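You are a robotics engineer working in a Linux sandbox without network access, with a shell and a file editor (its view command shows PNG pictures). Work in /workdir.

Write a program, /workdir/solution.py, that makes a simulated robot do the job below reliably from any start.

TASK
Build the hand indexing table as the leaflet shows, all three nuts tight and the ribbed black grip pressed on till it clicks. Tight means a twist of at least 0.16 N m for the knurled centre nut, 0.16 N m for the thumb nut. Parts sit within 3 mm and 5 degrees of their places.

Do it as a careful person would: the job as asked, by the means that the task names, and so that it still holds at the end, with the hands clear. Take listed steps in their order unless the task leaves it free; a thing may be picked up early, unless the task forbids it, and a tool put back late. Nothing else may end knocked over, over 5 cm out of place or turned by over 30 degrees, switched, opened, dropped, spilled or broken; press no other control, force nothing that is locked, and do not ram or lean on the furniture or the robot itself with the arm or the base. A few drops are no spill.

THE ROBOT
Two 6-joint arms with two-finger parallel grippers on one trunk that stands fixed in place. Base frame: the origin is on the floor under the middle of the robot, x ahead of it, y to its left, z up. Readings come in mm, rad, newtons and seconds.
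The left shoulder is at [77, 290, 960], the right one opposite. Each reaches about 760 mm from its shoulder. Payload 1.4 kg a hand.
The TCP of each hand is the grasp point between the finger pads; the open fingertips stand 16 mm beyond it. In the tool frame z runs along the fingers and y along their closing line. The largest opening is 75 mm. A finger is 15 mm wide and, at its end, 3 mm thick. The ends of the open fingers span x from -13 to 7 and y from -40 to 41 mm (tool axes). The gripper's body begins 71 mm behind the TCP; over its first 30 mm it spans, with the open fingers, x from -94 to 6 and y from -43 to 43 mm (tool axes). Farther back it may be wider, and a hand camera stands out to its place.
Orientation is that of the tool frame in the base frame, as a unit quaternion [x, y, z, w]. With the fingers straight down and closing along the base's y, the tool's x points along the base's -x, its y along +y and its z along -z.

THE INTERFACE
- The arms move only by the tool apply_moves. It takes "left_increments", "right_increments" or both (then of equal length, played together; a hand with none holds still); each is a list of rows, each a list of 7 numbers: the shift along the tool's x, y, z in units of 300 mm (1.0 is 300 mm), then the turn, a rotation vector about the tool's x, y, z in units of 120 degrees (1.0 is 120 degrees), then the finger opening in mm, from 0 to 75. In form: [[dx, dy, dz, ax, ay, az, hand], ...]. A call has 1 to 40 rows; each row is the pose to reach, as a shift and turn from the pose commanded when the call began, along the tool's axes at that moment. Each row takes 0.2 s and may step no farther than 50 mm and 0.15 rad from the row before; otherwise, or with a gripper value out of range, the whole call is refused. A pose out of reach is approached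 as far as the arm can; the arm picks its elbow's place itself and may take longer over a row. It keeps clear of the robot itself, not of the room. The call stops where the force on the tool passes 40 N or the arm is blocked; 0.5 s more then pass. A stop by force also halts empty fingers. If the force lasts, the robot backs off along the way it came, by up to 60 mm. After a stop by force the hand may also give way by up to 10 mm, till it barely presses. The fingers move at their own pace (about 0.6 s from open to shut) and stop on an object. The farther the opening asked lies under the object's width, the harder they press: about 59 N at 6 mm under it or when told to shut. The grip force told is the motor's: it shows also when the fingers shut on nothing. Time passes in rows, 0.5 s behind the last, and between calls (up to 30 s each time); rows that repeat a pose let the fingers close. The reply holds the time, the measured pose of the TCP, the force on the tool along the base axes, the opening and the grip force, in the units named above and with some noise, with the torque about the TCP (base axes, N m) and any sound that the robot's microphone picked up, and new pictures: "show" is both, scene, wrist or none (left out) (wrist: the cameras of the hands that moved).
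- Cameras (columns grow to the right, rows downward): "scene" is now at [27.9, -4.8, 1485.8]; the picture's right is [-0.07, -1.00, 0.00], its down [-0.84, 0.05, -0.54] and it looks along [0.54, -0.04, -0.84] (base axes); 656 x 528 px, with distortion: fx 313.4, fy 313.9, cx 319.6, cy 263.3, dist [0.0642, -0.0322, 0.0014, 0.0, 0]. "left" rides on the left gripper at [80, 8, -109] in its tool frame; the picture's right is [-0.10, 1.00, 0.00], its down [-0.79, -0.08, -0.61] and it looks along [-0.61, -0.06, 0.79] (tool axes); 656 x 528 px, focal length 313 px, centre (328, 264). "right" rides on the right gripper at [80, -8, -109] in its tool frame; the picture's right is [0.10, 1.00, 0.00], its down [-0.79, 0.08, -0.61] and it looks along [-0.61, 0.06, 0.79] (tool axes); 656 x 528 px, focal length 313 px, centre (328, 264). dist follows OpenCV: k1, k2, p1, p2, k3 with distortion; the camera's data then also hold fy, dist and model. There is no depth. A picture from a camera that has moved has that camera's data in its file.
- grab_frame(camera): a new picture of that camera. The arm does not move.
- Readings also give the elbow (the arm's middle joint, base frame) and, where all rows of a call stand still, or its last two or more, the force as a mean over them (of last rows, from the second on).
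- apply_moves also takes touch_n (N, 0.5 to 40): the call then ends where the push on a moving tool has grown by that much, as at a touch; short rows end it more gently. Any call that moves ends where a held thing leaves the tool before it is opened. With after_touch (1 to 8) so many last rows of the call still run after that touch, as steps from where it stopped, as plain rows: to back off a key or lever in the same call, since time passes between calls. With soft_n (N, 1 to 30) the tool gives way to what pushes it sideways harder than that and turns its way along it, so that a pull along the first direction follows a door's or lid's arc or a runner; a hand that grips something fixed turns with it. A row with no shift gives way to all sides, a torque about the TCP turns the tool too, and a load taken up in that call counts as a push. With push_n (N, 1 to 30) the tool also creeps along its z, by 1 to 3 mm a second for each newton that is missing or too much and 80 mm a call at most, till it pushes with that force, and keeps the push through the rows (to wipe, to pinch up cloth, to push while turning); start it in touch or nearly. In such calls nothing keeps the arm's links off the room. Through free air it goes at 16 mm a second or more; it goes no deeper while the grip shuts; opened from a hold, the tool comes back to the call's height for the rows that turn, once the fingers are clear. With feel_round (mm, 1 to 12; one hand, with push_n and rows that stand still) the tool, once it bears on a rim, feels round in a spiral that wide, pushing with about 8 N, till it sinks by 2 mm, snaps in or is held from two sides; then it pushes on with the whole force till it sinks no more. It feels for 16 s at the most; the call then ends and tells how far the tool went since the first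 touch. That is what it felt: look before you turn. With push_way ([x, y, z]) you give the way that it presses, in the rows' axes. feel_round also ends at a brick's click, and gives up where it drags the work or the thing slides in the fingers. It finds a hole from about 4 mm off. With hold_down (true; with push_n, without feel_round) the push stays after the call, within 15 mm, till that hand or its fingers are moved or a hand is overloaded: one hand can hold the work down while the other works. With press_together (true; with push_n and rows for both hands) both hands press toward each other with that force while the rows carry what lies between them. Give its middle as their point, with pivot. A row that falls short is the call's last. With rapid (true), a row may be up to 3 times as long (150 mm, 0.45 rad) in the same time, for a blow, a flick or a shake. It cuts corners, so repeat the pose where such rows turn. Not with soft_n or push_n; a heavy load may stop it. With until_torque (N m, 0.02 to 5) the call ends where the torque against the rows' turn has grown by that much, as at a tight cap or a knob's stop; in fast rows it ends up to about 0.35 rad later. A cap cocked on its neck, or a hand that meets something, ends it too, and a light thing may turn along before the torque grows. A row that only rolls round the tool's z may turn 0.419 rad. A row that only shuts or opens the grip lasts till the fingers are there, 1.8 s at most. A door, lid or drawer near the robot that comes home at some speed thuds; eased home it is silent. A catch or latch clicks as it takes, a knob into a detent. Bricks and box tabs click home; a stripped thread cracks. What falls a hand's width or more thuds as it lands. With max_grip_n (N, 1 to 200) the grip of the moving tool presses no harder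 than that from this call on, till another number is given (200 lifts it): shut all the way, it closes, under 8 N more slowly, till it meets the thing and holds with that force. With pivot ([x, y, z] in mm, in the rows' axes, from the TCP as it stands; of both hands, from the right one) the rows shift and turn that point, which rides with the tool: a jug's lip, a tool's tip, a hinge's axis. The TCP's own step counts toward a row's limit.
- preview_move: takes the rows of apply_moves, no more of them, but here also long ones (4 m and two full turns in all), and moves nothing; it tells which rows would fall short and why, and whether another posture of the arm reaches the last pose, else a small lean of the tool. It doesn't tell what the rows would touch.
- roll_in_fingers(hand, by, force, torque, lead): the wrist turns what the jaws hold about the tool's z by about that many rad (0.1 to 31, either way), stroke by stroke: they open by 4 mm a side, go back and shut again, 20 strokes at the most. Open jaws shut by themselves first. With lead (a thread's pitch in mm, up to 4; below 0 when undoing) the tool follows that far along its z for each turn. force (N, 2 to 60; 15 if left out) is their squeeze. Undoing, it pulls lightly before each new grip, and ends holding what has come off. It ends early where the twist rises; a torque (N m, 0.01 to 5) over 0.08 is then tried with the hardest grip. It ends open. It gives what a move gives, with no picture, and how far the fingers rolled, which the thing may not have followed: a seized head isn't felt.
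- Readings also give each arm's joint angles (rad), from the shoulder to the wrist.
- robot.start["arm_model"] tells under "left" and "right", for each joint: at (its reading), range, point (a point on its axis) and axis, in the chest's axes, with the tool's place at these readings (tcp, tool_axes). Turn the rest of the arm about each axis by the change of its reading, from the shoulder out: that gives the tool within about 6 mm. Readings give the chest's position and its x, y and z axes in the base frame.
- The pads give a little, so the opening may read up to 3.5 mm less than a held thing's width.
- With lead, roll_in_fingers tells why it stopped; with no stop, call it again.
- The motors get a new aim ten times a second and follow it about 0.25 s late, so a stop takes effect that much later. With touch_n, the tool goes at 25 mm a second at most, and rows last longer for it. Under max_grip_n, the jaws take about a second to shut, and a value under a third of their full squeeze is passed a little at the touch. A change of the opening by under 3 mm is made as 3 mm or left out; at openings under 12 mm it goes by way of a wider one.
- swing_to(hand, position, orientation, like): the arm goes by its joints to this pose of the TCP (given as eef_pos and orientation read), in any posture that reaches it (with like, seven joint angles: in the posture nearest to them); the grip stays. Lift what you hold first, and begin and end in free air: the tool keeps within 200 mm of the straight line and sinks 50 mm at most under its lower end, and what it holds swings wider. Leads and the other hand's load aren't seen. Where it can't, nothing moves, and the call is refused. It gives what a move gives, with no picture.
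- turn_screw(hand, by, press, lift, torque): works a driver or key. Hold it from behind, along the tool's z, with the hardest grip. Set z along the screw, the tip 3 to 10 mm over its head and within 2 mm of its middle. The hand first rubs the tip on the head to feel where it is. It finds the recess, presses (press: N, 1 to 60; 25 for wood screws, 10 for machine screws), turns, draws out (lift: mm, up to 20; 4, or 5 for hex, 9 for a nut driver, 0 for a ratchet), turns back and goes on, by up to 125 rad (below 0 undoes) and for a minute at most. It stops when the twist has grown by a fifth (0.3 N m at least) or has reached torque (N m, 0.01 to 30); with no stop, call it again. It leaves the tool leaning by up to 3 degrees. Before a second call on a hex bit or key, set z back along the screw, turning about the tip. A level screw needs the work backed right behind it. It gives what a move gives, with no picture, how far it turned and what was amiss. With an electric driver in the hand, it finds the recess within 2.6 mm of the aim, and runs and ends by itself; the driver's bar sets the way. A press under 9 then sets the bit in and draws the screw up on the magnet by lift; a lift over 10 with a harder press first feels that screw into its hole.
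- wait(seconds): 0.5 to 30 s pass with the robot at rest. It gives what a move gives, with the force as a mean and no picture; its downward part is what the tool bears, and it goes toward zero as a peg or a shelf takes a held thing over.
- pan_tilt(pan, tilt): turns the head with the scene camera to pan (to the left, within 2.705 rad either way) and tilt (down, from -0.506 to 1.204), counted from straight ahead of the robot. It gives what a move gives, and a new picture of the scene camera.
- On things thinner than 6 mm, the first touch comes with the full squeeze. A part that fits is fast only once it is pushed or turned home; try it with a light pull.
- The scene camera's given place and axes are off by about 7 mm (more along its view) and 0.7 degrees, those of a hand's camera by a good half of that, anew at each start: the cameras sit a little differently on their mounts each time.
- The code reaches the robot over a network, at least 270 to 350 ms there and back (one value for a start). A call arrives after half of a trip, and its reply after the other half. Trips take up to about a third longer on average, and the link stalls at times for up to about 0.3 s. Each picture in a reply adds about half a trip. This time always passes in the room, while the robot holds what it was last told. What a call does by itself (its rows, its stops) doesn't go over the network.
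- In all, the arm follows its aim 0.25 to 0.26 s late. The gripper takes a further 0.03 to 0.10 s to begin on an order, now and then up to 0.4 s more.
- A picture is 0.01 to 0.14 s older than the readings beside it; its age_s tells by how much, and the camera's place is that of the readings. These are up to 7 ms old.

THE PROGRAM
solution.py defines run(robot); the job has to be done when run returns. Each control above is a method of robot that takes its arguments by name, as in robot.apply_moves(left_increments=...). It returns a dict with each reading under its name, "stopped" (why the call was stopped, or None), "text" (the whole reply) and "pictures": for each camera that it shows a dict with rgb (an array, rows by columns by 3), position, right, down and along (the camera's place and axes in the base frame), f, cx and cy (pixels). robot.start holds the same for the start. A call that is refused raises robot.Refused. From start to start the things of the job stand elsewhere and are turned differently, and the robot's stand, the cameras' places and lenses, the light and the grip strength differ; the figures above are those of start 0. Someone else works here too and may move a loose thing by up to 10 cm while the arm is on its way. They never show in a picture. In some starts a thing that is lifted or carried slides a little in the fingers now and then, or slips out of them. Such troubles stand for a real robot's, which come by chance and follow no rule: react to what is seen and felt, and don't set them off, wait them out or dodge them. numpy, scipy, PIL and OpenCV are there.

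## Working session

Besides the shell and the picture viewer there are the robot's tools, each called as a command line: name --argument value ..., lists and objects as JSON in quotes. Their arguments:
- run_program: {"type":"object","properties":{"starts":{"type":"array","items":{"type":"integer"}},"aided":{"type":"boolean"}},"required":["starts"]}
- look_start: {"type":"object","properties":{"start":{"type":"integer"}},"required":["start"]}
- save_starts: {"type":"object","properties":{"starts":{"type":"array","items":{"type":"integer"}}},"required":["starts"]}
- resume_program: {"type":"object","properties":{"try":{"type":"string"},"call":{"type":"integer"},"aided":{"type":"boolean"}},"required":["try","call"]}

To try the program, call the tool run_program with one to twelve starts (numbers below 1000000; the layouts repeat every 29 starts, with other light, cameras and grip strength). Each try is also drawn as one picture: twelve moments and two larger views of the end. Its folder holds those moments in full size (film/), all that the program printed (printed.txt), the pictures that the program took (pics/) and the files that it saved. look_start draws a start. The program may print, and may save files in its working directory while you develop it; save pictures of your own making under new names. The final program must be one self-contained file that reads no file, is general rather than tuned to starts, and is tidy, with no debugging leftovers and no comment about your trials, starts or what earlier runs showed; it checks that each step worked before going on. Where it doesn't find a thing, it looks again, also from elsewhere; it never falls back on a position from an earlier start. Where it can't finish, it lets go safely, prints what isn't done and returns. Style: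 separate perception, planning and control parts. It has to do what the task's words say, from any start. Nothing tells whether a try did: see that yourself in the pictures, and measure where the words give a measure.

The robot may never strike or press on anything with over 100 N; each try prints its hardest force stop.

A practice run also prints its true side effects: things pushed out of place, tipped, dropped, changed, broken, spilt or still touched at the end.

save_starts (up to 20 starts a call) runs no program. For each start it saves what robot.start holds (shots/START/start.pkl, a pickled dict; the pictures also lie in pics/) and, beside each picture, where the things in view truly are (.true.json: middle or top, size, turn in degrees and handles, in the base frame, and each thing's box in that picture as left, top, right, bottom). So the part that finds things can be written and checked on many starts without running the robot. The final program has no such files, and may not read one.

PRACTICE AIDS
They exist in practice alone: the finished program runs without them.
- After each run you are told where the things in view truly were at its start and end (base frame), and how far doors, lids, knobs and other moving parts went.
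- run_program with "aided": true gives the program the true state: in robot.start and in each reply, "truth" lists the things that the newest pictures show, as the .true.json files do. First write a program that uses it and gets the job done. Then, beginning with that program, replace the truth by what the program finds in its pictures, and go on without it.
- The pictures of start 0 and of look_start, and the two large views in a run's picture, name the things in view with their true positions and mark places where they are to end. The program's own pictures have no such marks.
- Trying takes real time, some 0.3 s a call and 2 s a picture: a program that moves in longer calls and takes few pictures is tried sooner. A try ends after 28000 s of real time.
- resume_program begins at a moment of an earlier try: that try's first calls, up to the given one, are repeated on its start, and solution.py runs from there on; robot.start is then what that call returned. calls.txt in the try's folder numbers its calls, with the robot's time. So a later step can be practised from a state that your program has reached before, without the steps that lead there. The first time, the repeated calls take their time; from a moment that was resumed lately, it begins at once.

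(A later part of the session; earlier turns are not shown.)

```bash
cd /workdir && cat src/g_planning.py
```

```text
# ======================================================================================
# Planning: grasps that work at both ends, places to set things down, and free paths
# ======================================================================================

# A stance is a tool pose, the free way out of it, the fingers' opening there and the room they have.
Stance = namedtuple("Stance", "T back opening room", defaults=[0])
Transfer = namedtuple("Transfer", "cost part arm pick grasp place goal final", defaults=[False])  # final: to a seat
Drag = namedtuple("Drag", "cost part arm pick by leaving")
SLACK = 0.035
JOINT_LEVERS = np.array([550, 550, 420, 260, 200, 110])  # mm that the hand may move for a rad of each joint
LIFTS = (0, 35, 70, 120, 180)
AMPLE = 6  # mm of room round the fingers
HANDY = np.array([380, 0])  # the place on the bench that both arms reach best
LEEWAY = 38  # mm that a thing which is no part of the table may be shifted
TIP_TURNS = np.array([leaning(lean) @ rot(X * side * DEG) @ rot(Z * roll * DEG)
                      for lean in range(-20, 66, 5) for side in (-25, 0, 25) for roll in range(-105, 106, 15)])


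def top_of(shape, T, point):
    """The highest place of a body that the fingertips meet when they come down over a point."""
    above, back = np.r_[point[:2], BENCH + 200], inv(T)
    rays = np.array([0 * X, X, -X, Y, -Y]) * 6.5 - 190 * Z
    depth = shape.cast(carry(back, above), rays @ back[:3, :3].T)[0].min()
    return above - 190 * min(depth, 1.05) * Z


def screwed(poses, degrees):
    """For every 15 of so many degrees, the poses after that much of a clockwise turn."""
    angles = np.arange(15, degrees + 1, 15) * DEG
    return poses @ spin(Z, -angles)[:, None] if degrees else np.zeros((0, *poses.shape))


class Planner:
    """Plans for one arm among given bodies."""

    def __init__(self, arm, bodies):
        self.arm, self.model = arm, arm.model
        self.bodies = list(bodies) + [(PLATFORM, self.model.frame(self.model.x))]

    def clearance(self, T, opening, load=None, also=(), enough=15.0, skim=False):
        """The least gap round the hand; load is a body in the tool's frame that rides along. To skim is to mind the
        bench only where it would be touched."""
        pieces = [(finger_shape(round(opening)), T, 0), (WRIST, T, 6)] + ([(load[0], T @ load[1], 0)] if load else [])
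        least = enough
        for shape, place, margin in pieces:
            height = carry(place, shape.corners)[:, 2].min() - BENCH - margin
            least = least if skim and height > 1.5 else min(least, height)
            for other, where in self.bodies + list(also):
                if least > 0:
                    least = min(least, gap(shape, place, other, where, least + margin) - margin)
        return least

    def strain(self, T):
        """A cost for tool poses that grows near the joints' limits, infinite beyond them."""
        q = self.model.joints(T)
        slack = self.model.chain.slack(q)
        cost = 0.04 / np.maximum(slack, 0.01) + 0.05 * q[..., 5] ** 2 + 0.3 * (q[..., 4] - np.pi / 2) ** 2
        return np.where(slack > SLACK, cost, np.inf)

    def ranked(self, *stages):
        """The indices and costs of the moves whose tool poses are in reach at all stages."""
        cost = np.max([self.strain(tools) for tools in stages], axis=0)
        return [(k, cost[k]) for k in np.argsort(cost) if np.isfinite(cost[k])]

    def detour(self, tools):
        """A cost for the tool poses other than that which the hand already hovers for."""
        if self.arm.over is None:
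            return np.ones(len(tools))
        offsets = inv(self.arm.over) @ tools
        near = (np.linalg.norm(offsets[:, :3, 3], axis=1) < 15) & (np.trace(offsets, axis1=1, axis2=2) > 3.92)
        return 1.0 - near

    def stance(self, T, openings, margin, body=None):
        """The roomiest way for the hand in and out at a pose round a body; None where it hasn't the margin. With
        each opening goes the room that is enough for it."""
        also, best = [body] if body else [], Stance(T, None, None, margin)
        for opening, enough in openings:
            there = self.clearance(T, opening, enough=enough, skim=True) if enough > best.room else margin
            if there <= best.room or self.clearance(T, opening, also=also, enough=1) < min(margin, 0.5):
                continue
            for back in (-T[:3, 2], unit(Z - T[:3, 2]), Z):
                room = there if there > best.room and np.isfinite(self.strain(shifted(T, 70 * back))) else margin
                for distance in (8, 18, 32, 50, 70):
                    if room > best.room:
                        room = self.clearance(shifted(T, distance * back), opening, None, also, room + 1, True)
                        room = min(room, there)
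                best = Stance(T, back, opening, room) if room > best.room else best
        return best if best.opening is not None else None

    def pick_stance(self, kind, place, grasp, T):
        openings = [(min(75, grasp.width + extra), enough) for extra, enough in ((20, AMPLE), (14, 5.5), (10, 4.5))]
        stance = self.stance(T, openings, 2.0, (kind.shape, place))
        if stance and all(self.clearance(shifted(T, Z * d), grasp.width, enough=3) > 2 for d in (12, 25)):
            return stance
        return None

    def can_take(self, part, room=0):
        """Whether there is any grasp for a part as it lies that leaves the fingers some room."""
        grasps, same = part.holds()
        for grasp in sorted(grasps, key=lambda grasp: grasp.cost):
            tools = part.T @ same @ grasp.T
            for k, _ in self.ranked(tools, shifted(tools, 25 * Z)):
                stance = self.pick_stance(part.kind, part.T, grasp, tools[k])
                if stance and stance.room > room:
                    return True
        return False

    def place_stance(self, kind, goal, grasp, travel, turned=()):
        """The stance for leaving a part at goal, coming along -travel; turned are tool poses that follow."""
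        T = goal @ grasp.T
        stance = self.stance(T, [(grasp.width + 8, 1.6), (grasp.width + 5.5, 1.3)], 1.0, (kind.shape, goal))
        if (stance and all(self.clearance(shifted(T, travel * s), grasp.width, enough=2) > 1 for s in (0.3, 0.65, 1))
                and all(self.clearance(P, grasp.width + 8, enough=3) > 2 for P in turned)):
            return stance
        return None

    def transfer(self, part, place, goals, travel, turn=0.0, best=None):
        """The cheapest way to take a part at place to one of the goals, entering along -travel and then turning it
        clockwise; best is the plan to beat."""
        kind, (grasps, same), turned, options = part.kind, part.holds(), screwed(goals, turn), []
        for g, grasp in enumerate(grasps):
            own, tools = grasp.cost + part.mishaps[self.arm.side] + part.mishaps[grasp], place @ same @ grasp.T
            detours = self.detour(tools)
            for k, pick_cost in self.ranked(tools, shifted(tools, 25 * Z)) if not best or own < best.cost else ():
                hold = same[k] @ grasp.T
                for n, cost in self.ranked(goals @ hold, shifted(goals @ hold, travel), *turned[2::3] @ hold):
                    options.append((own + pick_cost + detours[k] + cost, g, k, n))
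        picks, places = {}, {}
        for cost, g, k, n in sorted(options):
            if best and cost >= best.cost:
                break
            grasp, hold = grasps[g], same[k] @ grasps[g].T
            key = (g, (goals[n] @ hold + 0.01).round(1).tobytes())
            if picks.get((g, k), True) and key not in places:
                places[key] = self.place_stance(kind, goals[n] @ same[k], grasp, travel, turned[:, n] @ hold)
            if places.get(key) and (g, k) not in picks:
                picks[g, k] = self.pick_stance(kind, place, grasp, place @ hold)
            if places.get(key) and picks[g, k]:
                cost += 0.7 * (AMPLE - picks[g, k].room)
                if not best or cost < best.cost:
                    best = Transfer(cost, part, self.arm, picks[g, k], grasp, places[key], goals[n])
        return best

    def tip(self, part, place, spot, best=None):
        """The cheapest way to take an overturned part at place and set it on a spot, tipped by a right angle."""
        for grasp, tipped in part.rest.tippings:
            tools, goals = place @ part.rest.same @ grasp.T, pose(spot * [1, 1, 0]) @ turns(Z, 10) @ tipped
            detours, own = self.detour(tools), part.mishaps[self.arm.side] + part.mishaps[grasp]
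            picks = sorted((cost + detours[k], k) for k, cost in self.ranked(tools, shifted(tools, 25 * Z)))
            picks = ((cost, self.pick_stance(part.kind, place, grasp, tools[k])) for cost, k in picks)
            ends = ((cost, self.place_stance(part.kind, goals[n], grasp, 30 * Z), goals[n])
                    for n, cost in self.ranked(goals @ grasp.T, shifted(goals @ grasp.T, 30 * Z)))
            pick = next((pick for pick in picks if pick[1] and pick[1].room > 3), None)
            end = pick and next((end for end in ends if end[1]), None)
            if end and (not best or own + pick[0] + end[0] < best.cost):
                best = Transfer(own + pick[0] + end[0], part, self.arm, pick[1], grasp, *end[1:])
        return best

    def drag(self, part, point, moves, best=None):
        """The cheapest way to draw a part by one of some (cost, shift) moves, with the shut fingertips on a point."""
        turns = rot(Z * self.azimuth(point)) @ TIP_TURNS
        tips = np.c_[-np.tanh(6 * turns[:, 2, :2]) * [6.25, 2.8], np.full(len(turns), 15.5)]
        tools = np.array([pose(point - R @ tip, R) for R, tip in zip(turns, tips)])
        own = 2 * (np.arccos(np.clip(-turns[:, 2, 2], -1, 1)) / 0.7) ** 2 + self.detour(tools)
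        options = [(move_cost + own[k] + cost, k, m) for m, (move_cost, by) in enumerate(moves)
                   for k, cost in self.ranked(tools, shifted(tools, by), shifted(tools, 20 * Z))]
        stances = {}
        for cost, k, m in sorted(options):
            if best and cost >= best.cost:
                break
            if k not in stances:
                clear = self.clearance(shifted(tools[k], 2 * Z), 0, also=[(part.shape, part.T)], enough=1) > 0
                stances[k] = clear and self.stance(tools[k], [(0, 8)], 3.0)
            stance, by = stances[k], moves[m][1]
            if stance and all(self.clearance(shifted(stance.T, share * by), 0, enough=9, skim=True) > stance.room - 1
                              for share in (1, 0.5, 0.25, 0.75)):
                cost += 0.6 * (8 - stance.room)
                leaving = self.stance(shifted(stance.T, by + 8 * Z), [(0, 4)], 3.0)
                if leaving and (not best or cost < best.cost):
                    best = Drag(cost, part, self.arm, stance, by, leaving)
        return best

    def free(self, postures, opening, load, margin):
        """Whether the hand keeps margin(tool pose) on the joints' straight ways through some postures."""
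        for q_from, q_to in zip(postures, postures[1:]):
            count = 2 + int(np.abs(q_to - q_from) @ JOINT_LEVERS / 14)
            for T in self.model.tool(np.linspace(q_from, q_to, count)[1:]):
                least = margin(T)
                if self.clearance(T, opening, load, enough=max(least, 0) + 1) <= least:
                    return False
        return True

    def raised(self, q, height):
        """The joints with the hand lifted by about height, and drawn in where reach demands it."""
        T = self.model.tool(q)
        inward = unit((self.model.chain.points[0] - T[:3, 3]) * [1, 1, 0])
        for share in (0, 0.3, 0.6, 1):
            higher = self.model.joints(shifted(T, height * (Z + share * inward)))
            if self.model.chain.slack(higher) > 0:
                return higher
        return q - np.array([0, height / 450, 0, 0, 0, 0])

    def route(self, q_from, q_to, opening, load=None):
        """Joint waypoints of the lowest free way between two postures, or None. Away from its ends it keeps the more
        room the farther the load sticks out, since that may swing."""
        def margin(T):
            return min(wanted, *(room + growth * np.linalg.norm((T - end)[:2, 3]) for end, room in zip(ends, rooms)))

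        wanted = max(12, 0.25 * np.linalg.norm(carry(load[1], load[0].corners), axis=1).max()) if load else 12
        ends = self.model.tool(np.array([q_from, q_to]))
        rooms = [self.clearance(T, opening, load, enough=wanted + 2) - 2 for T in ends]
        for growth in (0.2, 0):
            for first, second in sorted(((a, b) for a in LIFTS for b in LIFTS), key=sum):
                postures = [self.raised(q, lift) for q, lift in ((q_from, first), (q_to, second)) if lift]
                if self.free([q_from, *postures, q_to], opening, load, margin):
                    return [*postures, q_to]
            wanted = 8
        return None

    def lead_in(self, T, opening, load):
        """A tool pose a little off T from which a load has a free straight way to it."""
        def room(by):
            return min(self.clearance(shifted(T, share * by), opening, load, enough=3) for share in (0.33, 0.66, 1))

        for length in (25, 16, 8):
            ways = length * np.array([Z, unit(Z - T[:3, 2]), -T[:3, 2]])
            best = max((by for by in ways if np.isfinite(self.strain(shifted(T, by)))), key=room, default=None)
            if best is not None and room(best) > 0.5:
                return shifted(T, best)
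        return shifted(T, 3 * Z)

    def azimuth(self, point):
        outward = point - self.model.chain.points[0]
        return np.arctan2(outward[1], outward[0])

    def outlook(self, target, distance, yaw, lean):
        """The tool pose whose camera looks at a point; yaw and lean count from the arm's own plane."""
        R = rot(Z * self.azimuth(target)) @ leaning(lean) @ rot(-Z * yaw * DEG)
        return pose(target - R @ (self.model.mount()[:3, 3] + distance * unit(np.array([-0.3, 0, 0.95]))), R)

    def stroke(self, T, centre, opening):
        """The tool poses of a long free clockwise turn about the vertical through centre, and where T is in it."""
        tools = spin(Z, np.arange(24, -25, -1) * 7.5 * DEG, centre) @ T
        strain = np.r_[np.maximum(self.strain(tools), self.strain(shifted(tools, 10 * Z))), np.inf]
        ends = [24, 24]
        while ends[1] - ends[0] < 26 and np.isfinite(strain[24]):
            side = int(strain[ends[1] + 1] < strain[ends[0] - 1])
            k = ends[side] + 2 * side - 1
            if not np.isfinite(strain[k]):
                break
            if self.clearance(tools[k], opening) < 1:
                strain[k] = np.inf
            else:
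                ends[side] = k
        return tools[ends[0]:ends[1] + 1], 24 - ends[0]


class Strategist:
    """Chooses which of some arms does a thing and how, by a detour where there is no direct way."""

    def __init__(self, world, arms):
        self.world, self.arms = world, arms

    def planners(self, part=None):
        return [Planner(arm, self.world.bodies(part)) for arm in self.arms]

    def transfer(self, part, place, goals, travel, turn=0.0, best=None):
        for planner in self.planners(part):
            best = planner.transfer(part, place, goals, travel, turn, best)
        return best

    def seats(self, part):
        """The poses in which a part may be fitted, the way back from them, and the degrees that it is then turned."""
        kind = part.kind
        goals = np.vstack([seat @ kind.alike for seat in self.world.open_seats(part)])
        return goals, -kind.way * (kind.entry + 5), 90 * bool(kind.squeeze)

    def to_seat(self, part, place, best=None):
        return self.transfer(part, place, *self.seats(part), best)

    def amend(self, plan):
        """The plan with a goal and a stance that suit how the part now sits in the fingers, or None."""
        planner, load = Planner(plan.arm, self.world.bodies(plan.part)), plan.arm.load
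        (goals, travel, turn), grasp = self.seats(plan.part), Grasp(inv(load.T), plan.grasp.width, 0)
        tools, turned = goals @ grasp.T, screwed(goals, turn) @ grasp.T
        for n, _ in planner.ranked(tools, shifted(tools, travel), *turned[2::3]):
            stance = planner.place_stance(plan.part.kind, goals[n], grasp, travel, turned[:, n])
            if stance:
                return plan._replace(place=stance, goal=goals[n])
        return None

    def spots(self, part):
        """Free places on the bench for a part, the handiest first."""
        places = self.world.base[:3, 3] + np.mgrid[-230:61:20, -300:301:20, 0:1].reshape(3, -1).T
        room = np.min([shape.distance(carry(inv(T), places + 8 * Z))
                       for shape, T in self.world.bodies(part) + self.world.needed(STEPS)], axis=0)
        room = np.minimum(room, places[:, 0] - self.world.base[0, 3] + APRON)
        room -= np.linalg.norm(part.kind.shape.corners - part.kind.shape.middle, axis=1).max()
        cost = np.linalg.norm(places[:, :2] - HANDY, axis=1) / 120 - np.minimum(room, 50) / 15
        cost[(room < 15) | (places[:, 0] < 290)] = np.inf
        while np.isfinite(cost.min()):
            place = places[cost.argmin()]
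            yield place
            cost[np.linalg.norm(places - place, axis=1) < 70] = np.inf

    def to_upright(self, part, place):
        """A way to tip an overturned part at a place towards its usual rest."""
        best = None
        for spot in islice(self.spots(part), 3):
            for planner in self.planners(part) if best is None else ():
                best = planner.tip(part, place, spot, best)
        return best

    def set_aside(self, part):
        """A way to bring a part to a place from which it can be set upright, or be fitted when its turn comes."""
        if not any(planner.can_take(part) for planner in self.planners(part)):
            return None
        onward = self.to_upright if part.overturned else Strategist(self.world.foreseen(part.kind), self.arms).to_seat
        for spot in islice(self.spots(part), 4):
            stops = [flat(*spot[:2], 0, yaw) @ part.rest.T for yaw in np.arange(0, part.rest.yaws[1] + 0.1, 0.52)]
            suits = np.array([bool(onward(part, stop)) for stop in stops])
            surely = suits & np.roll(suits, 1) & np.roll(suits, -1)
            for chosen in (surely, suits & ~surely):
                goals = [stop @ part.holds()[1] for stop in compress(stops, chosen)]
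                plan = goals and self.transfer(part, part.T, np.vstack(goals), 30 * Z)
                if plan:
                    return plan
        return None

    def slides(self, part):
        """The (cost, shift) of the straight ways along which a part can slide without meeting a thing, and without
        tipping unless it is overturned anyway."""
        def gaps(T, bodies):
            return np.array([gap(part.shape, T, *body, 45) for body in bodies])

        def awkwardness(T):
            tight = gaps(T, needed).min()
            return (np.linalg.norm(T[:2, 3] - HANDY) / 120 + 3 * np.exp(-gaps(T, bodies) / 15).sum()
                    + 3 * np.exp(-tight / 15) + 6 * (tight < AMPLE))

        bodies, needed, moves = self.world.bodies(part), self.world.needed(STEPS), []
        turn = rot(Z * heading(part.T @ inv(part.rest.T)))
        size = np.ptp(carry(part.rest.T, part.shape.corners), axis=0)
        height = top_of(part.shape, level(part.T, part.rest.T), part.middle)[2] - BENCH
        longest = 110 if part.kind.seats and not part.in_holder else LEEWAY - part.dragged
        least, now = np.minimum(gaps(part.T, bodies) - 0.5, 5), awkwardness(part.T)
        for way in turns(Z, 15)[:, :3, 0]:
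            may_tip = np.any(0.5 * height * np.abs(way[:2]) > size[:2] / 2 - 2.9)
            if part.overturned or not may_tip:
                for length in (length for length in (6, 13, 24, 36, 48, 62, 76, 92, 108) if length <= longest):
                    T = shifted(part.T, length * turn @ way)
                    if (gaps(T, bodies) < least).any():
                        break
                    moves.append((awkwardness(T) - now + length / 200 + 0.1 * may_tip, length * turn @ way))
        return [move for move in moves if move[0] < 0 and np.linalg.norm(move[1]) > 12]

    def drag(self, part):
        """A way to draw a part to a handier place: by its middle, or by its leading end if it is long. A tall one
        tips easily, so it is drawn by its trailing side and only a short way at a time."""
        moves, best, size = self.slides(part), None, part.shape.size
        end = 0.27 * size.max() * part.T[:3, size.argmax()]
        for offset in (0 * end, end, -end) if size.max() > 2 * np.median(size) else (0 * end,):
            leading = [(cost + offset.any(), by) for cost, by in moves if by @ offset >= 0]
            for planner in self.planners(part):
                best = planner.drag(part, top_of(part.shape, part.T, part.middle + offset), leading, best)
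        if best and size.min() > 0.5 * size.max():
            trailing = top_of(part.shape, part.T, part.middle - 5 * unit(best.by))
            short = best.by * min(1, 40 / np.linalg.norm(best.by))
            return Planner(best.arm, self.world.bodies(part)).drag(part, trailing, [(0, short)]) or best
        return best

    def relocate(self, part):
        plan = self.set_aside(part) if part.kind.seats else None
        return plan if plan and plan.pick.room > 3.5 else self.drag(part) or plan

    def detours(self, parts):
        """Plans, or None, that set one of some parts upright, bring it elsewhere, or clear the bench round it."""
        for part in parts:
            if not part.overturned or part.rest.tippings:
                yield (part.overturned and self.to_upright(part, part.T)) or self.relocate(part)
        gaps = {other: min(gap(part.shape, part.T, other.shape, other.T, 45) for part in parts)
                for other in self.world.parts if other.loose and other not in parts}
        yield from (self.relocate(other) for other in sorted(gaps, key=gaps.get) if gaps[other] < 45)

    def fetch(self, parts):
        """The best way to bring one of some like parts to a seat, or else to a place from which that can be done."""
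        best = None
        for part in parts:
            best = best if part.overturned else self.to_seat(part, part.T, best)
        if best is None:
            return next(filter(None, self.detours(parts)), None)
        awkward = not best.part.in_holder and (best.pick.room < 3 or best.part.mishaps.total() >= 2)
        return (awkward and self.drag(best.part)) or best._replace(final=True)

    def in_the_way(self, kind):
        """The loose things that lie where the parts of a kind have to pass."""
        return [part for part in self.world.parts if part.loose and part.kind is not kind
                and any(gap(part.shape, part.T, *body) < 4 for body in self.world.needed([kind]))]

    def hemmed_in(self, part):
        """Whether the steps before a part's own will make it hard to take."""
        earlier = self.world.needed(STEPS[:STEPS.index(part.kind)])
        if part.in_holder or not any(gap(part.shape, part.T, *body, 150) < 150 for body in earlier):
            return False
        later = Strategist(self.world.foreseen(part.kind), self.arms)
        return not any(planner.can_take(part, 4.4) for planner in later.planners(part))

    def laying(self, arm):
        """A stance in which an arm can lay its load on the bench, or let go of it just above."""
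        part, load = arm.load.part, arm.load
        planner = Planner(arm, self.world.bodies(part))
        upright = min((set_down(part.kind.shape, load.lay @ same[:3, :3]) @ inv(load.first) for same in part.kind.same),
                      key=lambda T: T[2, 2])
        for height, spot in product((0, 4, 8), self.spots(part)):
            tools = pose([*spot[:2], height]) @ turns(Z, 15) @ upright
            for n, _ in planner.ranked(tools, shifted(tools, 30 * Z)):
                stance = planner.stance(tools[n], [(min(75, load.width + 12), 4)], 1.0)
                if stance:
                    return stance
        return None

    def screwing(self, part):
        """The arm, the grasp's width and the tool poses of the best stroke for a part on its stud."""
        best, centre = (-np.inf, None), part.seat[:3, 3]
        for planner in self.planners(part):
            for grasp in part.kind.grasps:
                T = flat(*(centre + 2 * Z), planner.azimuth(centre)) @ grasp.T
                if (27 - 3 * grasp.cost > best[0] and np.isfinite(planner.strain(shifted(T, 50 * Z)))
                        and planner.clearance(T, grasp.width + 10) > 1):
                    tools, _ = planner.stroke(T, centre, grasp.width + 10)
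                    merit = len(tools) - 3 * grasp.cost - 2 * part.mishaps[planner.arm.side]
                    if len(tools) > 5 and merit > best[0]:
                        best = merit, (planner.arm, grasp.width, tools)
        return best[1]

    def viewpoints(self, target, yaw, distance):
        """Arms and free tool poses from which their cameras look at a point, the best first."""
        views = [(planner.strain(T) + (lean / 30) ** 2, planner, T) for planner in self.planners()
                 for lean in range(-10, 60, 10) for T in [planner.outlook(target, distance, yaw, lean)]]
        return ((planner.arm, T) for cost, planner, T in sorted(views, key=lambda view: view[0])
                if np.isfinite(cost) and planner.clearance(T, 75) > 12)
```

```bash
cd /workdir && cat src/i_skills.py
```

```text
# ======================================================================================
# Control II: what a hand can do with a part, each thing checked by sight or touch
# ======================================================================================

TIGHT = 0.26  # N m as read at the wrist: the 0.16 that is asked for, the wrist's friction and a margin


class Hands:
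    def __init__(self, robot, world):
        self.world, self.arms = world, [Arm(robot, side) for side in ("left", "right")]
        self.strategist = Strategist(world, self.arms)

    def planner(self, arm, part=None):
        others = [body for other in self.arms if other is not arm for body in other.bodies()]
        return Planner(arm, self.world.bodies(part) + others)

    def look(self, arm):
        eye = Eye(arm, arm.view(), self.world)
        eye.see_base()
        return eye

    def sight(self, arm, goal):
        """Looks at the held part; returns the tool's pose that brings it to goal."""
        if not self.look(arm).see_load():
            raise Trouble("it isn't seen in the fingers")
        return goal @ inv(arm.load.T)

    def travel(self, arm, T, opening=75):
        """Takes a hand through free air; empty fingers that are wider than opening close to that."""
        load = arm.load and arm.load.body
        target, opening = arm.model.joints(T), min(opening, arm.opening)
        width = arm.width if load else opening
        route = np.isfinite(target).all() and self.planner(arm).route(arm.q, target, width, load)
        if not route:
            raise NoWay(f"there is no free way for the {arm.side} arm")
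        arm.exit = arm.over = None
        try:
            arm.glide(route, opening)
            log('  travel', arm.side, len(route), 'off %.1f' % apart(arm.T, T)[0])
            if apart(arm.T, T)[0] > 25:
                raise Stopped(f"the {arm.side} hand is held off its way")
        except Stopped:
            arm.exit = Stance(shifted(arm.T, 45 * Z), Z, opening)
            raise
        if apart(arm.T, T)[0] > 10:
            arm.trust_readings()

    @staticmethod
    def park_pose(arm):
        foot = arm.chain.points[0]
        return pose([foot[0] + 200, 1.45 * foot[1], 1000], np.diag([-1.0, 1, -1]))

    def park(self, but=None):
        for arm in self.arms:
            if arm is not but and apart(arm.T, self.park_pose(arm))[0] > 50:
                self.travel(arm, self.park_pose(arm))

    def look_at(self, point, yaw=0, distance=210):
        """A look at a point with whichever hand gets there best; None if neither does."""
        for arm, T in islice(self.strategist.viewpoints(point, yaw, distance), 3):
            self.park(but=arm)
            with suppress(NoWay):
                self.travel(arm, T)
                if arm.opening < 40:
                    arm.fingers(75)
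                return self.look(arm)
        return None

    def hunt(self, part, point):
        """Takes pictures of a point from three sides, to find a lost part in them."""
        hunt = Hunt(part, self.world)
        for yaw, distance in ((0, 210), (60, 200), (-60, 200), (30, 230), (-30, 230), (0, 270), (45, 280), (-45, 280)):
            eye = len(hunt.shots) < 3 and self.look_at(point, yaw, distance)
            if eye:
                eye.see_around(point)
                hunt.add(eye.view, eye.others(part))
        return hunt

    def stand_off(self, plan, distances, room):
        """The nearest of some poses on the way in to a part at which the hand has room."""
        planner, pick = self.planner(plan.arm), plan.pick
        stops = [T for T in (shifted(pick.T, d * pick.back) for d in distances) if np.isfinite(planner.strain(T))]
        return max(stops, key=lambda T: planner.clearance(T, pick.opening, enough=room),
                   default=shifted(pick.T, distances[0] * pick.back))

    def hover(self, plan):
        """Brings a hand over a part and looks where that and its neighbours truly lie."""
        arm, part = plan.arm, plan.part
        self.park(but=arm)
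        self.travel(arm, self.stand_off(plan, (70, 95, 120), 10), plan.pick.opening)
        arm.over, eye = plan.pick.T, self.look(arm)
        if not (eye.see_part(part, 30) or eye.see_part(part, 140)):
            part.lose(part.T)
            part.blame(plan)
            raise Trouble("it isn't where it was")
        eye.see_around(part.middle, but=part)

    def close_in(self, plan):
        """Takes a last, near look at a part; returns the tool's pose for taking it."""
        arm, part, before = plan.arm, plan.part, plan.part.T
        arm.exit, arm.over = plan.pick._replace(T=arm.T), None
        arm.settle(self.stand_off(plan, (28, 42, 56, 70), AMPLE), plan.pick.opening)
        if not self.look(arm).see_part(part, 12) or np.any(np.greater(apart(before, part.T), (6, 0.25))):
            raise Trouble("it doesn't lie as it did a moment ago")
        return part.T @ inv(before) @ plan.pick.T

    def drag(self, plan):
        """Presses the shut fingertips on a part and draws it over the bench."""
        arm, part, length = plan.arm, plan.part, np.linalg.norm(plan.by)
        target, press = self.close_in(plan), min(3 + part.mishaps.total(), 7)
        arm.line(shifted(target, 4 * Z), 5)
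        arm.line(shifted(target, -5 * Z), 2)
        start, before = pose([*target[:2, 3], arm.T[2, 3]], target[:3, :3]), part.T
        log('   touch', (arm.T - target)[:3, 3].round(1), 'by', plan.by.round(0))
        path = arm.model.joints(np.array([shifted(start, s * plan.by) for s in np.linspace(0, 1, int(length / 3))]))
        try:
            arm.play(arm.lead(path), push=0.5 * (press + part.kind.weight) * unit(plan.by) - press * Z)
            arm.play(np.array([arm.q] * 2))
        finally:
            part.T = shifted(before, (arm.T - start)[:3, 3] * [1, 1, 0])
            part.dragged += length
            arm.exit = plan.leaving._replace(T=shifted(arm.T, 12 * Z + 65 * plan.leaving.back))
        arm.line(shifted(arm.T, 12 * Z), 3)
        self.back_out(arm)
        if part.perched or not self.look(arm).see_part(part, 20 + length):
            part.lose(part.T)
            return
        log('   dragged', (part.T - before)[:3, 3].round(1), 'turned %.0f' % (apart(before, part.T)[1] / DEG))
        part.dragged += apart(before, part.T)[0] - length
        if apart(before, part.T)[0] < 0.3 * length:
            raise Trouble("the fingertips slide over it")

    def grasp(self, plan):
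        """Goes down on a part from over it and closes the fingers."""
        arm, part, hold = plan.arm, plan.part, inv(plan.part.T) @ plan.pick.T
        target, place = self.close_in(plan), part.T
        self.world.lift(part)
        arm.line(target, 6)
        for _ in range(2):
            if apart(arm.T, target)[0] > 1.5:
                arm.line(target)
        for _ in range(6):
            at = inv(arm.T) @ place
            arm.fingers(0, max_grip_n=70 if part.kind.weight > 1 else 45)
            if plan.grasp not in WORM.grasps or arm.width < plan.grasp.width:
                break
            log('   regrip', arm.width)
            arm.fingers(plan.pick.opening)  # their edges are on the shoulder beside its thin end, where it would swing
            target = shifted(target, -2 * place[:3, 1])
            arm.line(target, 1)
        if abs(arm.width + 0.5 - plan.grasp.width) > 3:
            raise Trouble(f"the fingers closed to {arm.width} mm instead of {plan.grasp.width}")
        held = from_twist(to_twist(at @ hold) * [1, 0, 1, 0, 1, 0]) @ inv(hold)
        log('   gripped', arm.width, arm.reply[arm.side + '_grasp_force'], 'room %.1f' % plan.pick.room)
        arm.load = Load(part, arm.width, held, held, held, place[:3, :3])
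        arm.exit = Stance(shifted(arm.T, 25 * Z), Z, plan.pick.opening)

    def present(self, plan):
        """Brings the held part to just before its seat's entry; returns the plan, amended if the part has slid."""
        arm, kind = plan.arm, plan.part.kind
        entry, planner, settled, led_in = -kind.way * (kind.entry + 4), self.planner(arm), 0, False
        for _ in range(6):
            seated = self.sight(arm, plan.goal)
            slid = np.any(np.greater(apart(seated, plan.place.T), (4, 5 * DEG)))
            too_far = np.isinf(planner.strain(shifted(seated, entry)))
            if slid and (too_far or planner.clearance(seated, arm.width + 5) < 0):
                plan = self.strategist.amend(plan)
                log('   AMEND', plan is not None)
                if plan is None:
                    raise Trouble("it has slid too far in the fingers")
                seated = plan.place.T
            target = shifted(seated, entry)
            distance, angle = apart(arm.T, target)
            aside = np.linalg.norm(np.cross((target - arm.T)[:3, 3], kind.way))
            if distance > 38 or angle > 8 * DEG or (distance > 10 and not led_in and planner.clearance(
                    shifted(target, (arm.T - target)[:3, 3] / 2), arm.width, arm.load.body, enough=1) < 0):
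                self.travel(arm, planner.lead_in(target, arm.width, arm.load.body))
                led_in = True
            elif settled < 2 and (aside > 1.2 or distance > 4):
                arm.settle(target)
                settled += 1
            else:
                return plan
        raise Trouble("it keeps sliding in the fingers")

    def feed(self, arm, goal, tolerance=2.0):
        """Feeds the held part along its way to goal. Where it bears on a rim it is slid towards the middle, where it
        jams it is wiggled."""
        def offset():
            whole = (goal - arm.T @ arm.load.T)[:3, 3]
            return whole @ way, whole - way * (whole @ way)

        seated, way, force, stuck = goal @ inv(arm.load.T), arm.load.part.kind.way, 0.5, 0
        for _ in range(50):
            before, aside = offset()
            guess = 0.12 * stuck * rot(way * 2.4 * stuck) @ X
            toward = unit(aside + guess)
            if not stuck:
                step = min(14, before + 6)
                arm.line(shifted(seated, way * (step - before)), 2.5)
            elif stuck % 3 == 0 or (stuck == 1 and np.linalg.norm(aside) < 0.6):
                arm.wiggle(shifted(seated, -way * before), way, min(1 + stuck // 4, 4))
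            else:
                arm.slide(shifted(seated, guess + 0.8 * toward - way * before), 2 * way + force * toward)
            free = before - offset()[0] > (2.5 if stuck else step - 5) and offset()[0] > tolerance
            if not free:
                seated = self.sight(arm, goal)
                log('   feed', stuck, 'depth %.1f' % offset()[0], 'aside', offset()[1].round(1), 'f %.2f' % force, 'off %.1f' % depth_off(arm.T @ arm.load.T, goal, way, arm.model.camera(arm.q)[:3, 3]))
                (short, aside), eye = offset(), arm.model.camera(arm.q)[:3, 3]
                if short < 5 and depth_off(arm.T @ arm.load.T, goal, way, eye) < tolerance:
                    return
                if stuck % 3:
                    force = np.clip(force + np.clip(0.15 * ((aside + guess) @ toward + 0.8), -0.4, 0.35), 0.2, 2.5)
            stuck = 0 if free else stuck + 1
            if stuck > 18:
                break
        raise Miss(f"it stays {offset()[0]:.0f} mm short of its seat")

    @staticmethod
    def is_fast(arm, way):
        """Whether the held part withstands a light pull against the way it went on."""
        arm.play(np.array([arm.q] * 2))
        before = arm.T
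        arm.line(shifted(before, -8 * way), 2.5)
        given = (before - arm.T)[:3, 3] @ way
        log('   pull', given)
        if given < 4.2:
            arm.line(before, 2.5)
        return given < 4.2

    def press_on(self, arm, goal):
        """Slides the held grip on its shaft and pushes ever harder till it clicks."""
        way = arm.load.part.kind.way
        self.feed(arm, shifted(goal, -7 * way))
        ramp_up_and_down = np.interp(range(12), [-1, 4, 6, 11], [0, 1, 1, 0])[:, None]
        for force in (4, 18, 24, 30):
            q = arm.model.joints(self.sight(arm, goal))
            with suppress(Stopped):
                arm.play(np.array([q] * 12), push=force * ramp_up_and_down * way, max_grip_n=200)
            if any(sound in str(arm.reply.get("heard")) for sound in ("snap", "click")):
                print(f"{GRIP.name}: it has clicked on")
                return
        if not self.is_fast(arm, way):
            raise Miss("it doesn't click on")

    def start_nut(self, arm, goal):
        """Sets the held nut on its stud and gives it a first turn."""
        part = arm.load.part
        self.feed(arm, shifted(goal, (part.kind.entry - 1.5) * Z), 2.5)
        T = shifted(goal @ inv(arm.load.T), (part.kind.entry - 3) * Z)
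        tools, first = self.planner(arm, part).stroke(T, goal[:3, 3], arm.width + 6)
        log('   first stroke', len(tools), first)
        arm.play(arm.lead(arm.model.joints(tools[first:])), push=-Z, max_grip_n=part.kind.squeeze)
        arm.exit = arm.exit._replace(T=shifted(arm.T, 15 * Z))
        if not self.is_fast(arm, -Z):
            raise Miss("it doesn't catch its thread")

    @contextmanager
    def straddling(self, part):
        """Keeps open fingers round a part on its stud; gives what Strategist.screwing does."""
        arm, width, tools = self.strategist.screwing(part) or (None, None, None)
        if arm is None:
            raise Trouble("there is no room to turn it")
        part.mishaps[arm.side] += 1
        middle = tools[len(tools) // 2]
        log('   stroke', arm.side, len(tools))
        self.park(but=arm)
        self.travel(arm, shifted(middle, 40 * Z), width + 10)
        self.look(arm)
        arm.settle(shifted(middle, 22 * Z), width + 10)
        self.look(arm)
        try:
            arm.line(middle, 5)
            yield arm, width, tools
        finally:
            arm.exit = Stance(shifted(arm.T, 35 * Z), Z, width + 10)
        self.back_out(arm)

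    def tighten(self, part):
        """Turns a nut down its stud stroke by stroke till it is tight; returns the arm that did it. A nut that may be
        snug is turned in small steps only, since fingers that slip far round it roll off."""
        squeeze, sag, snug = part.kind.squeeze, 0, bool(part.mishaps)
        with self.straddling(part) as (arm, width, tools):
            for _ in range(18 * 48 // len(tools)):
                stroke = arm.model.joints(shifted(tools, sag * Z))
                if snug or self.turn(arm, stroke, width, max_grip_n=squeeze, until_torque=0.18) > 0.11:
                    twist = self.try_twist(arm, stroke[max(0, len(tools) // 2 - 3):], width, squeeze)
                    if twist >= TIGHT:
                        print(f"{part.kind.name}: tight, it withstands {twist:.2f} N m")
                        return arm
                    snug = twist > 0.15
                    squeeze += 6 * snug
                log('   height %.1f sag %.1f' % ((arm.T - tools[0])[2, 3], sag))
                sag = np.clip(sag + 0.6 * (tools[0] - arm.T)[2, 3], -2, 5)
            raise Trouble("it doesn't get tight")

    def rotate(self, part, angle):
        """Turns a part on its stud counter-clockwise by an angle, as far as one stroke goes."""
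        with self.straddling(part) as (arm, width, tools):
            most = 7.5 * DEG * (len(tools) - 2)
            arc = spin(Z, np.linspace(-0.5, 0.5, 9) * np.clip(angle, -most, most), part.seat[:3, 3])
            self.turn(arm, arm.model.joints(arc @ tools[len(tools) // 2]), width, max_grip_n=60)

    @staticmethod
    def swing_back(arm, stroke):
        """Takes the open fingers back along a stroke to its start."""
        arm.play(arm.lead(stroke[np.abs(stroke - arm.q).sum(1).argmin()::-1]))

    def turn(self, arm, stroke, width, **limits):
        """Grips a nut at the start of a stroke, turns and opens; returns the twist that was felt at the end, which is
        infinite where the stroke was cut short."""
        self.swing_back(arm, stroke)
        try:
            arm.play(arm.lead(np.vstack([stroke[:1], stroke[:1], stroke])), 0, **limits)
            twist = arm.twist
        except Stopped:
            twist = np.inf
        log('   turn', twist, 'lag', ((arm.aim - arm.q) / DEG).round(1), 'w', arm.width, arm.reply[arm.side + '_grasp_force'])
        self.let_go(arm, width)
        return twist

    @staticmethod
    def let_go(arm, width):
        """Opens the fingers round a nut, which should still be between them."""
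        if abs(arm.width + 0.5 - width) > 3:
            raise Trouble(f"the fingers have come off it and are {arm.width} mm apart")
        arm.play(np.array([arm.q] * 2), width + 10)

    def try_twist(self, arm, stroke, width, squeeze):
        """Turns a nut on in small steps; returns the greatest twist that it withstood."""
        self.swing_back(arm, stroke)
        arm.fingers(0, max_grip_n=squeeze)
        twists = []
        for before, q in zip(stroke, stroke[1:7]):
            with suppress(Stopped):
                arm.play(arm.lead(np.linspace(before, q, 3)[1:]))
                twists.append(arm.twist)
            if max(twists, default=0) >= TIGHT:
                break
        log('   twists', twists)
        self.let_go(arm, width)
        return max(twists, default=0)

    def release(self, arm, stance):
        """Lets go of the held part and backs out."""
        arm.load = None
        arm.play(np.array([arm.q] * 2))
        arm.exit = stance._replace(T=shifted(arm.T, 70 * stance.back))
        self.back_out(arm)

    @staticmethod
    def back_out(arm):
        """Draws a hand out to free air, with the fingers open unless they hold a part."""
        way_out, arm.exit = arm.exit, None
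        if way_out and not arm.load:
            arm.fingers(way_out.opening)
        if way_out:
            path = arm.straight(pose(way_out.T[:3, 3], arm.T[:3, :3]), 5)
            path = path[arm.chain.slack(path) > min(0.01, arm.chain.slack(arm.q) - 0.005)]
            if len(path):
                arm.play(arm.lead(path[np.r_[:min(5, len(path) - 1), 5:len(path) - 1:2, len(path) - 1]]))

    def lay(self, arm, stance, doubtful):
        """Lays the held part on the bench; one that has swung in the fingers is set on its low end and swung back
        about that. If it is doubtful how it then lies, it counts as lost."""
        def touch_down(T):
            """The shift from the stance at which the part, held at T, has its lowest corner where that is to lie."""
            now, then = (carry(stance.T @ held, part.kind.shape.corners) for held in (T, load.first))
            lowest = now[:, 2].argmin()
            return np.r_[(then - now)[lowest, :2], max(BENCH - now[lowest, 2], -2)]

        part, load = arm.load.part, arm.load
        self.look(arm).see_load()
        self.travel(arm, shifted(stance.T, touch_down(load.T) + 28 * Z))
        self.look(arm).see_load()
        arm.exit = stance._replace(T=arm.T, back=Z)
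        if touch_down(load.T)[2] > 6:
            arm.line(shifted(stance.T, touch_down(load.T)), 4)
            load.T = load.first
        arm.line(shifted(stance.T, touch_down(load.T) - 2.5 * Z), 4)
        part.put(arm.T @ load.T, np.inf)
        self.release(arm, stance)
        if doubtful or not self.look(arm).see_part(part, 40):
            part.lose(part.T)
```

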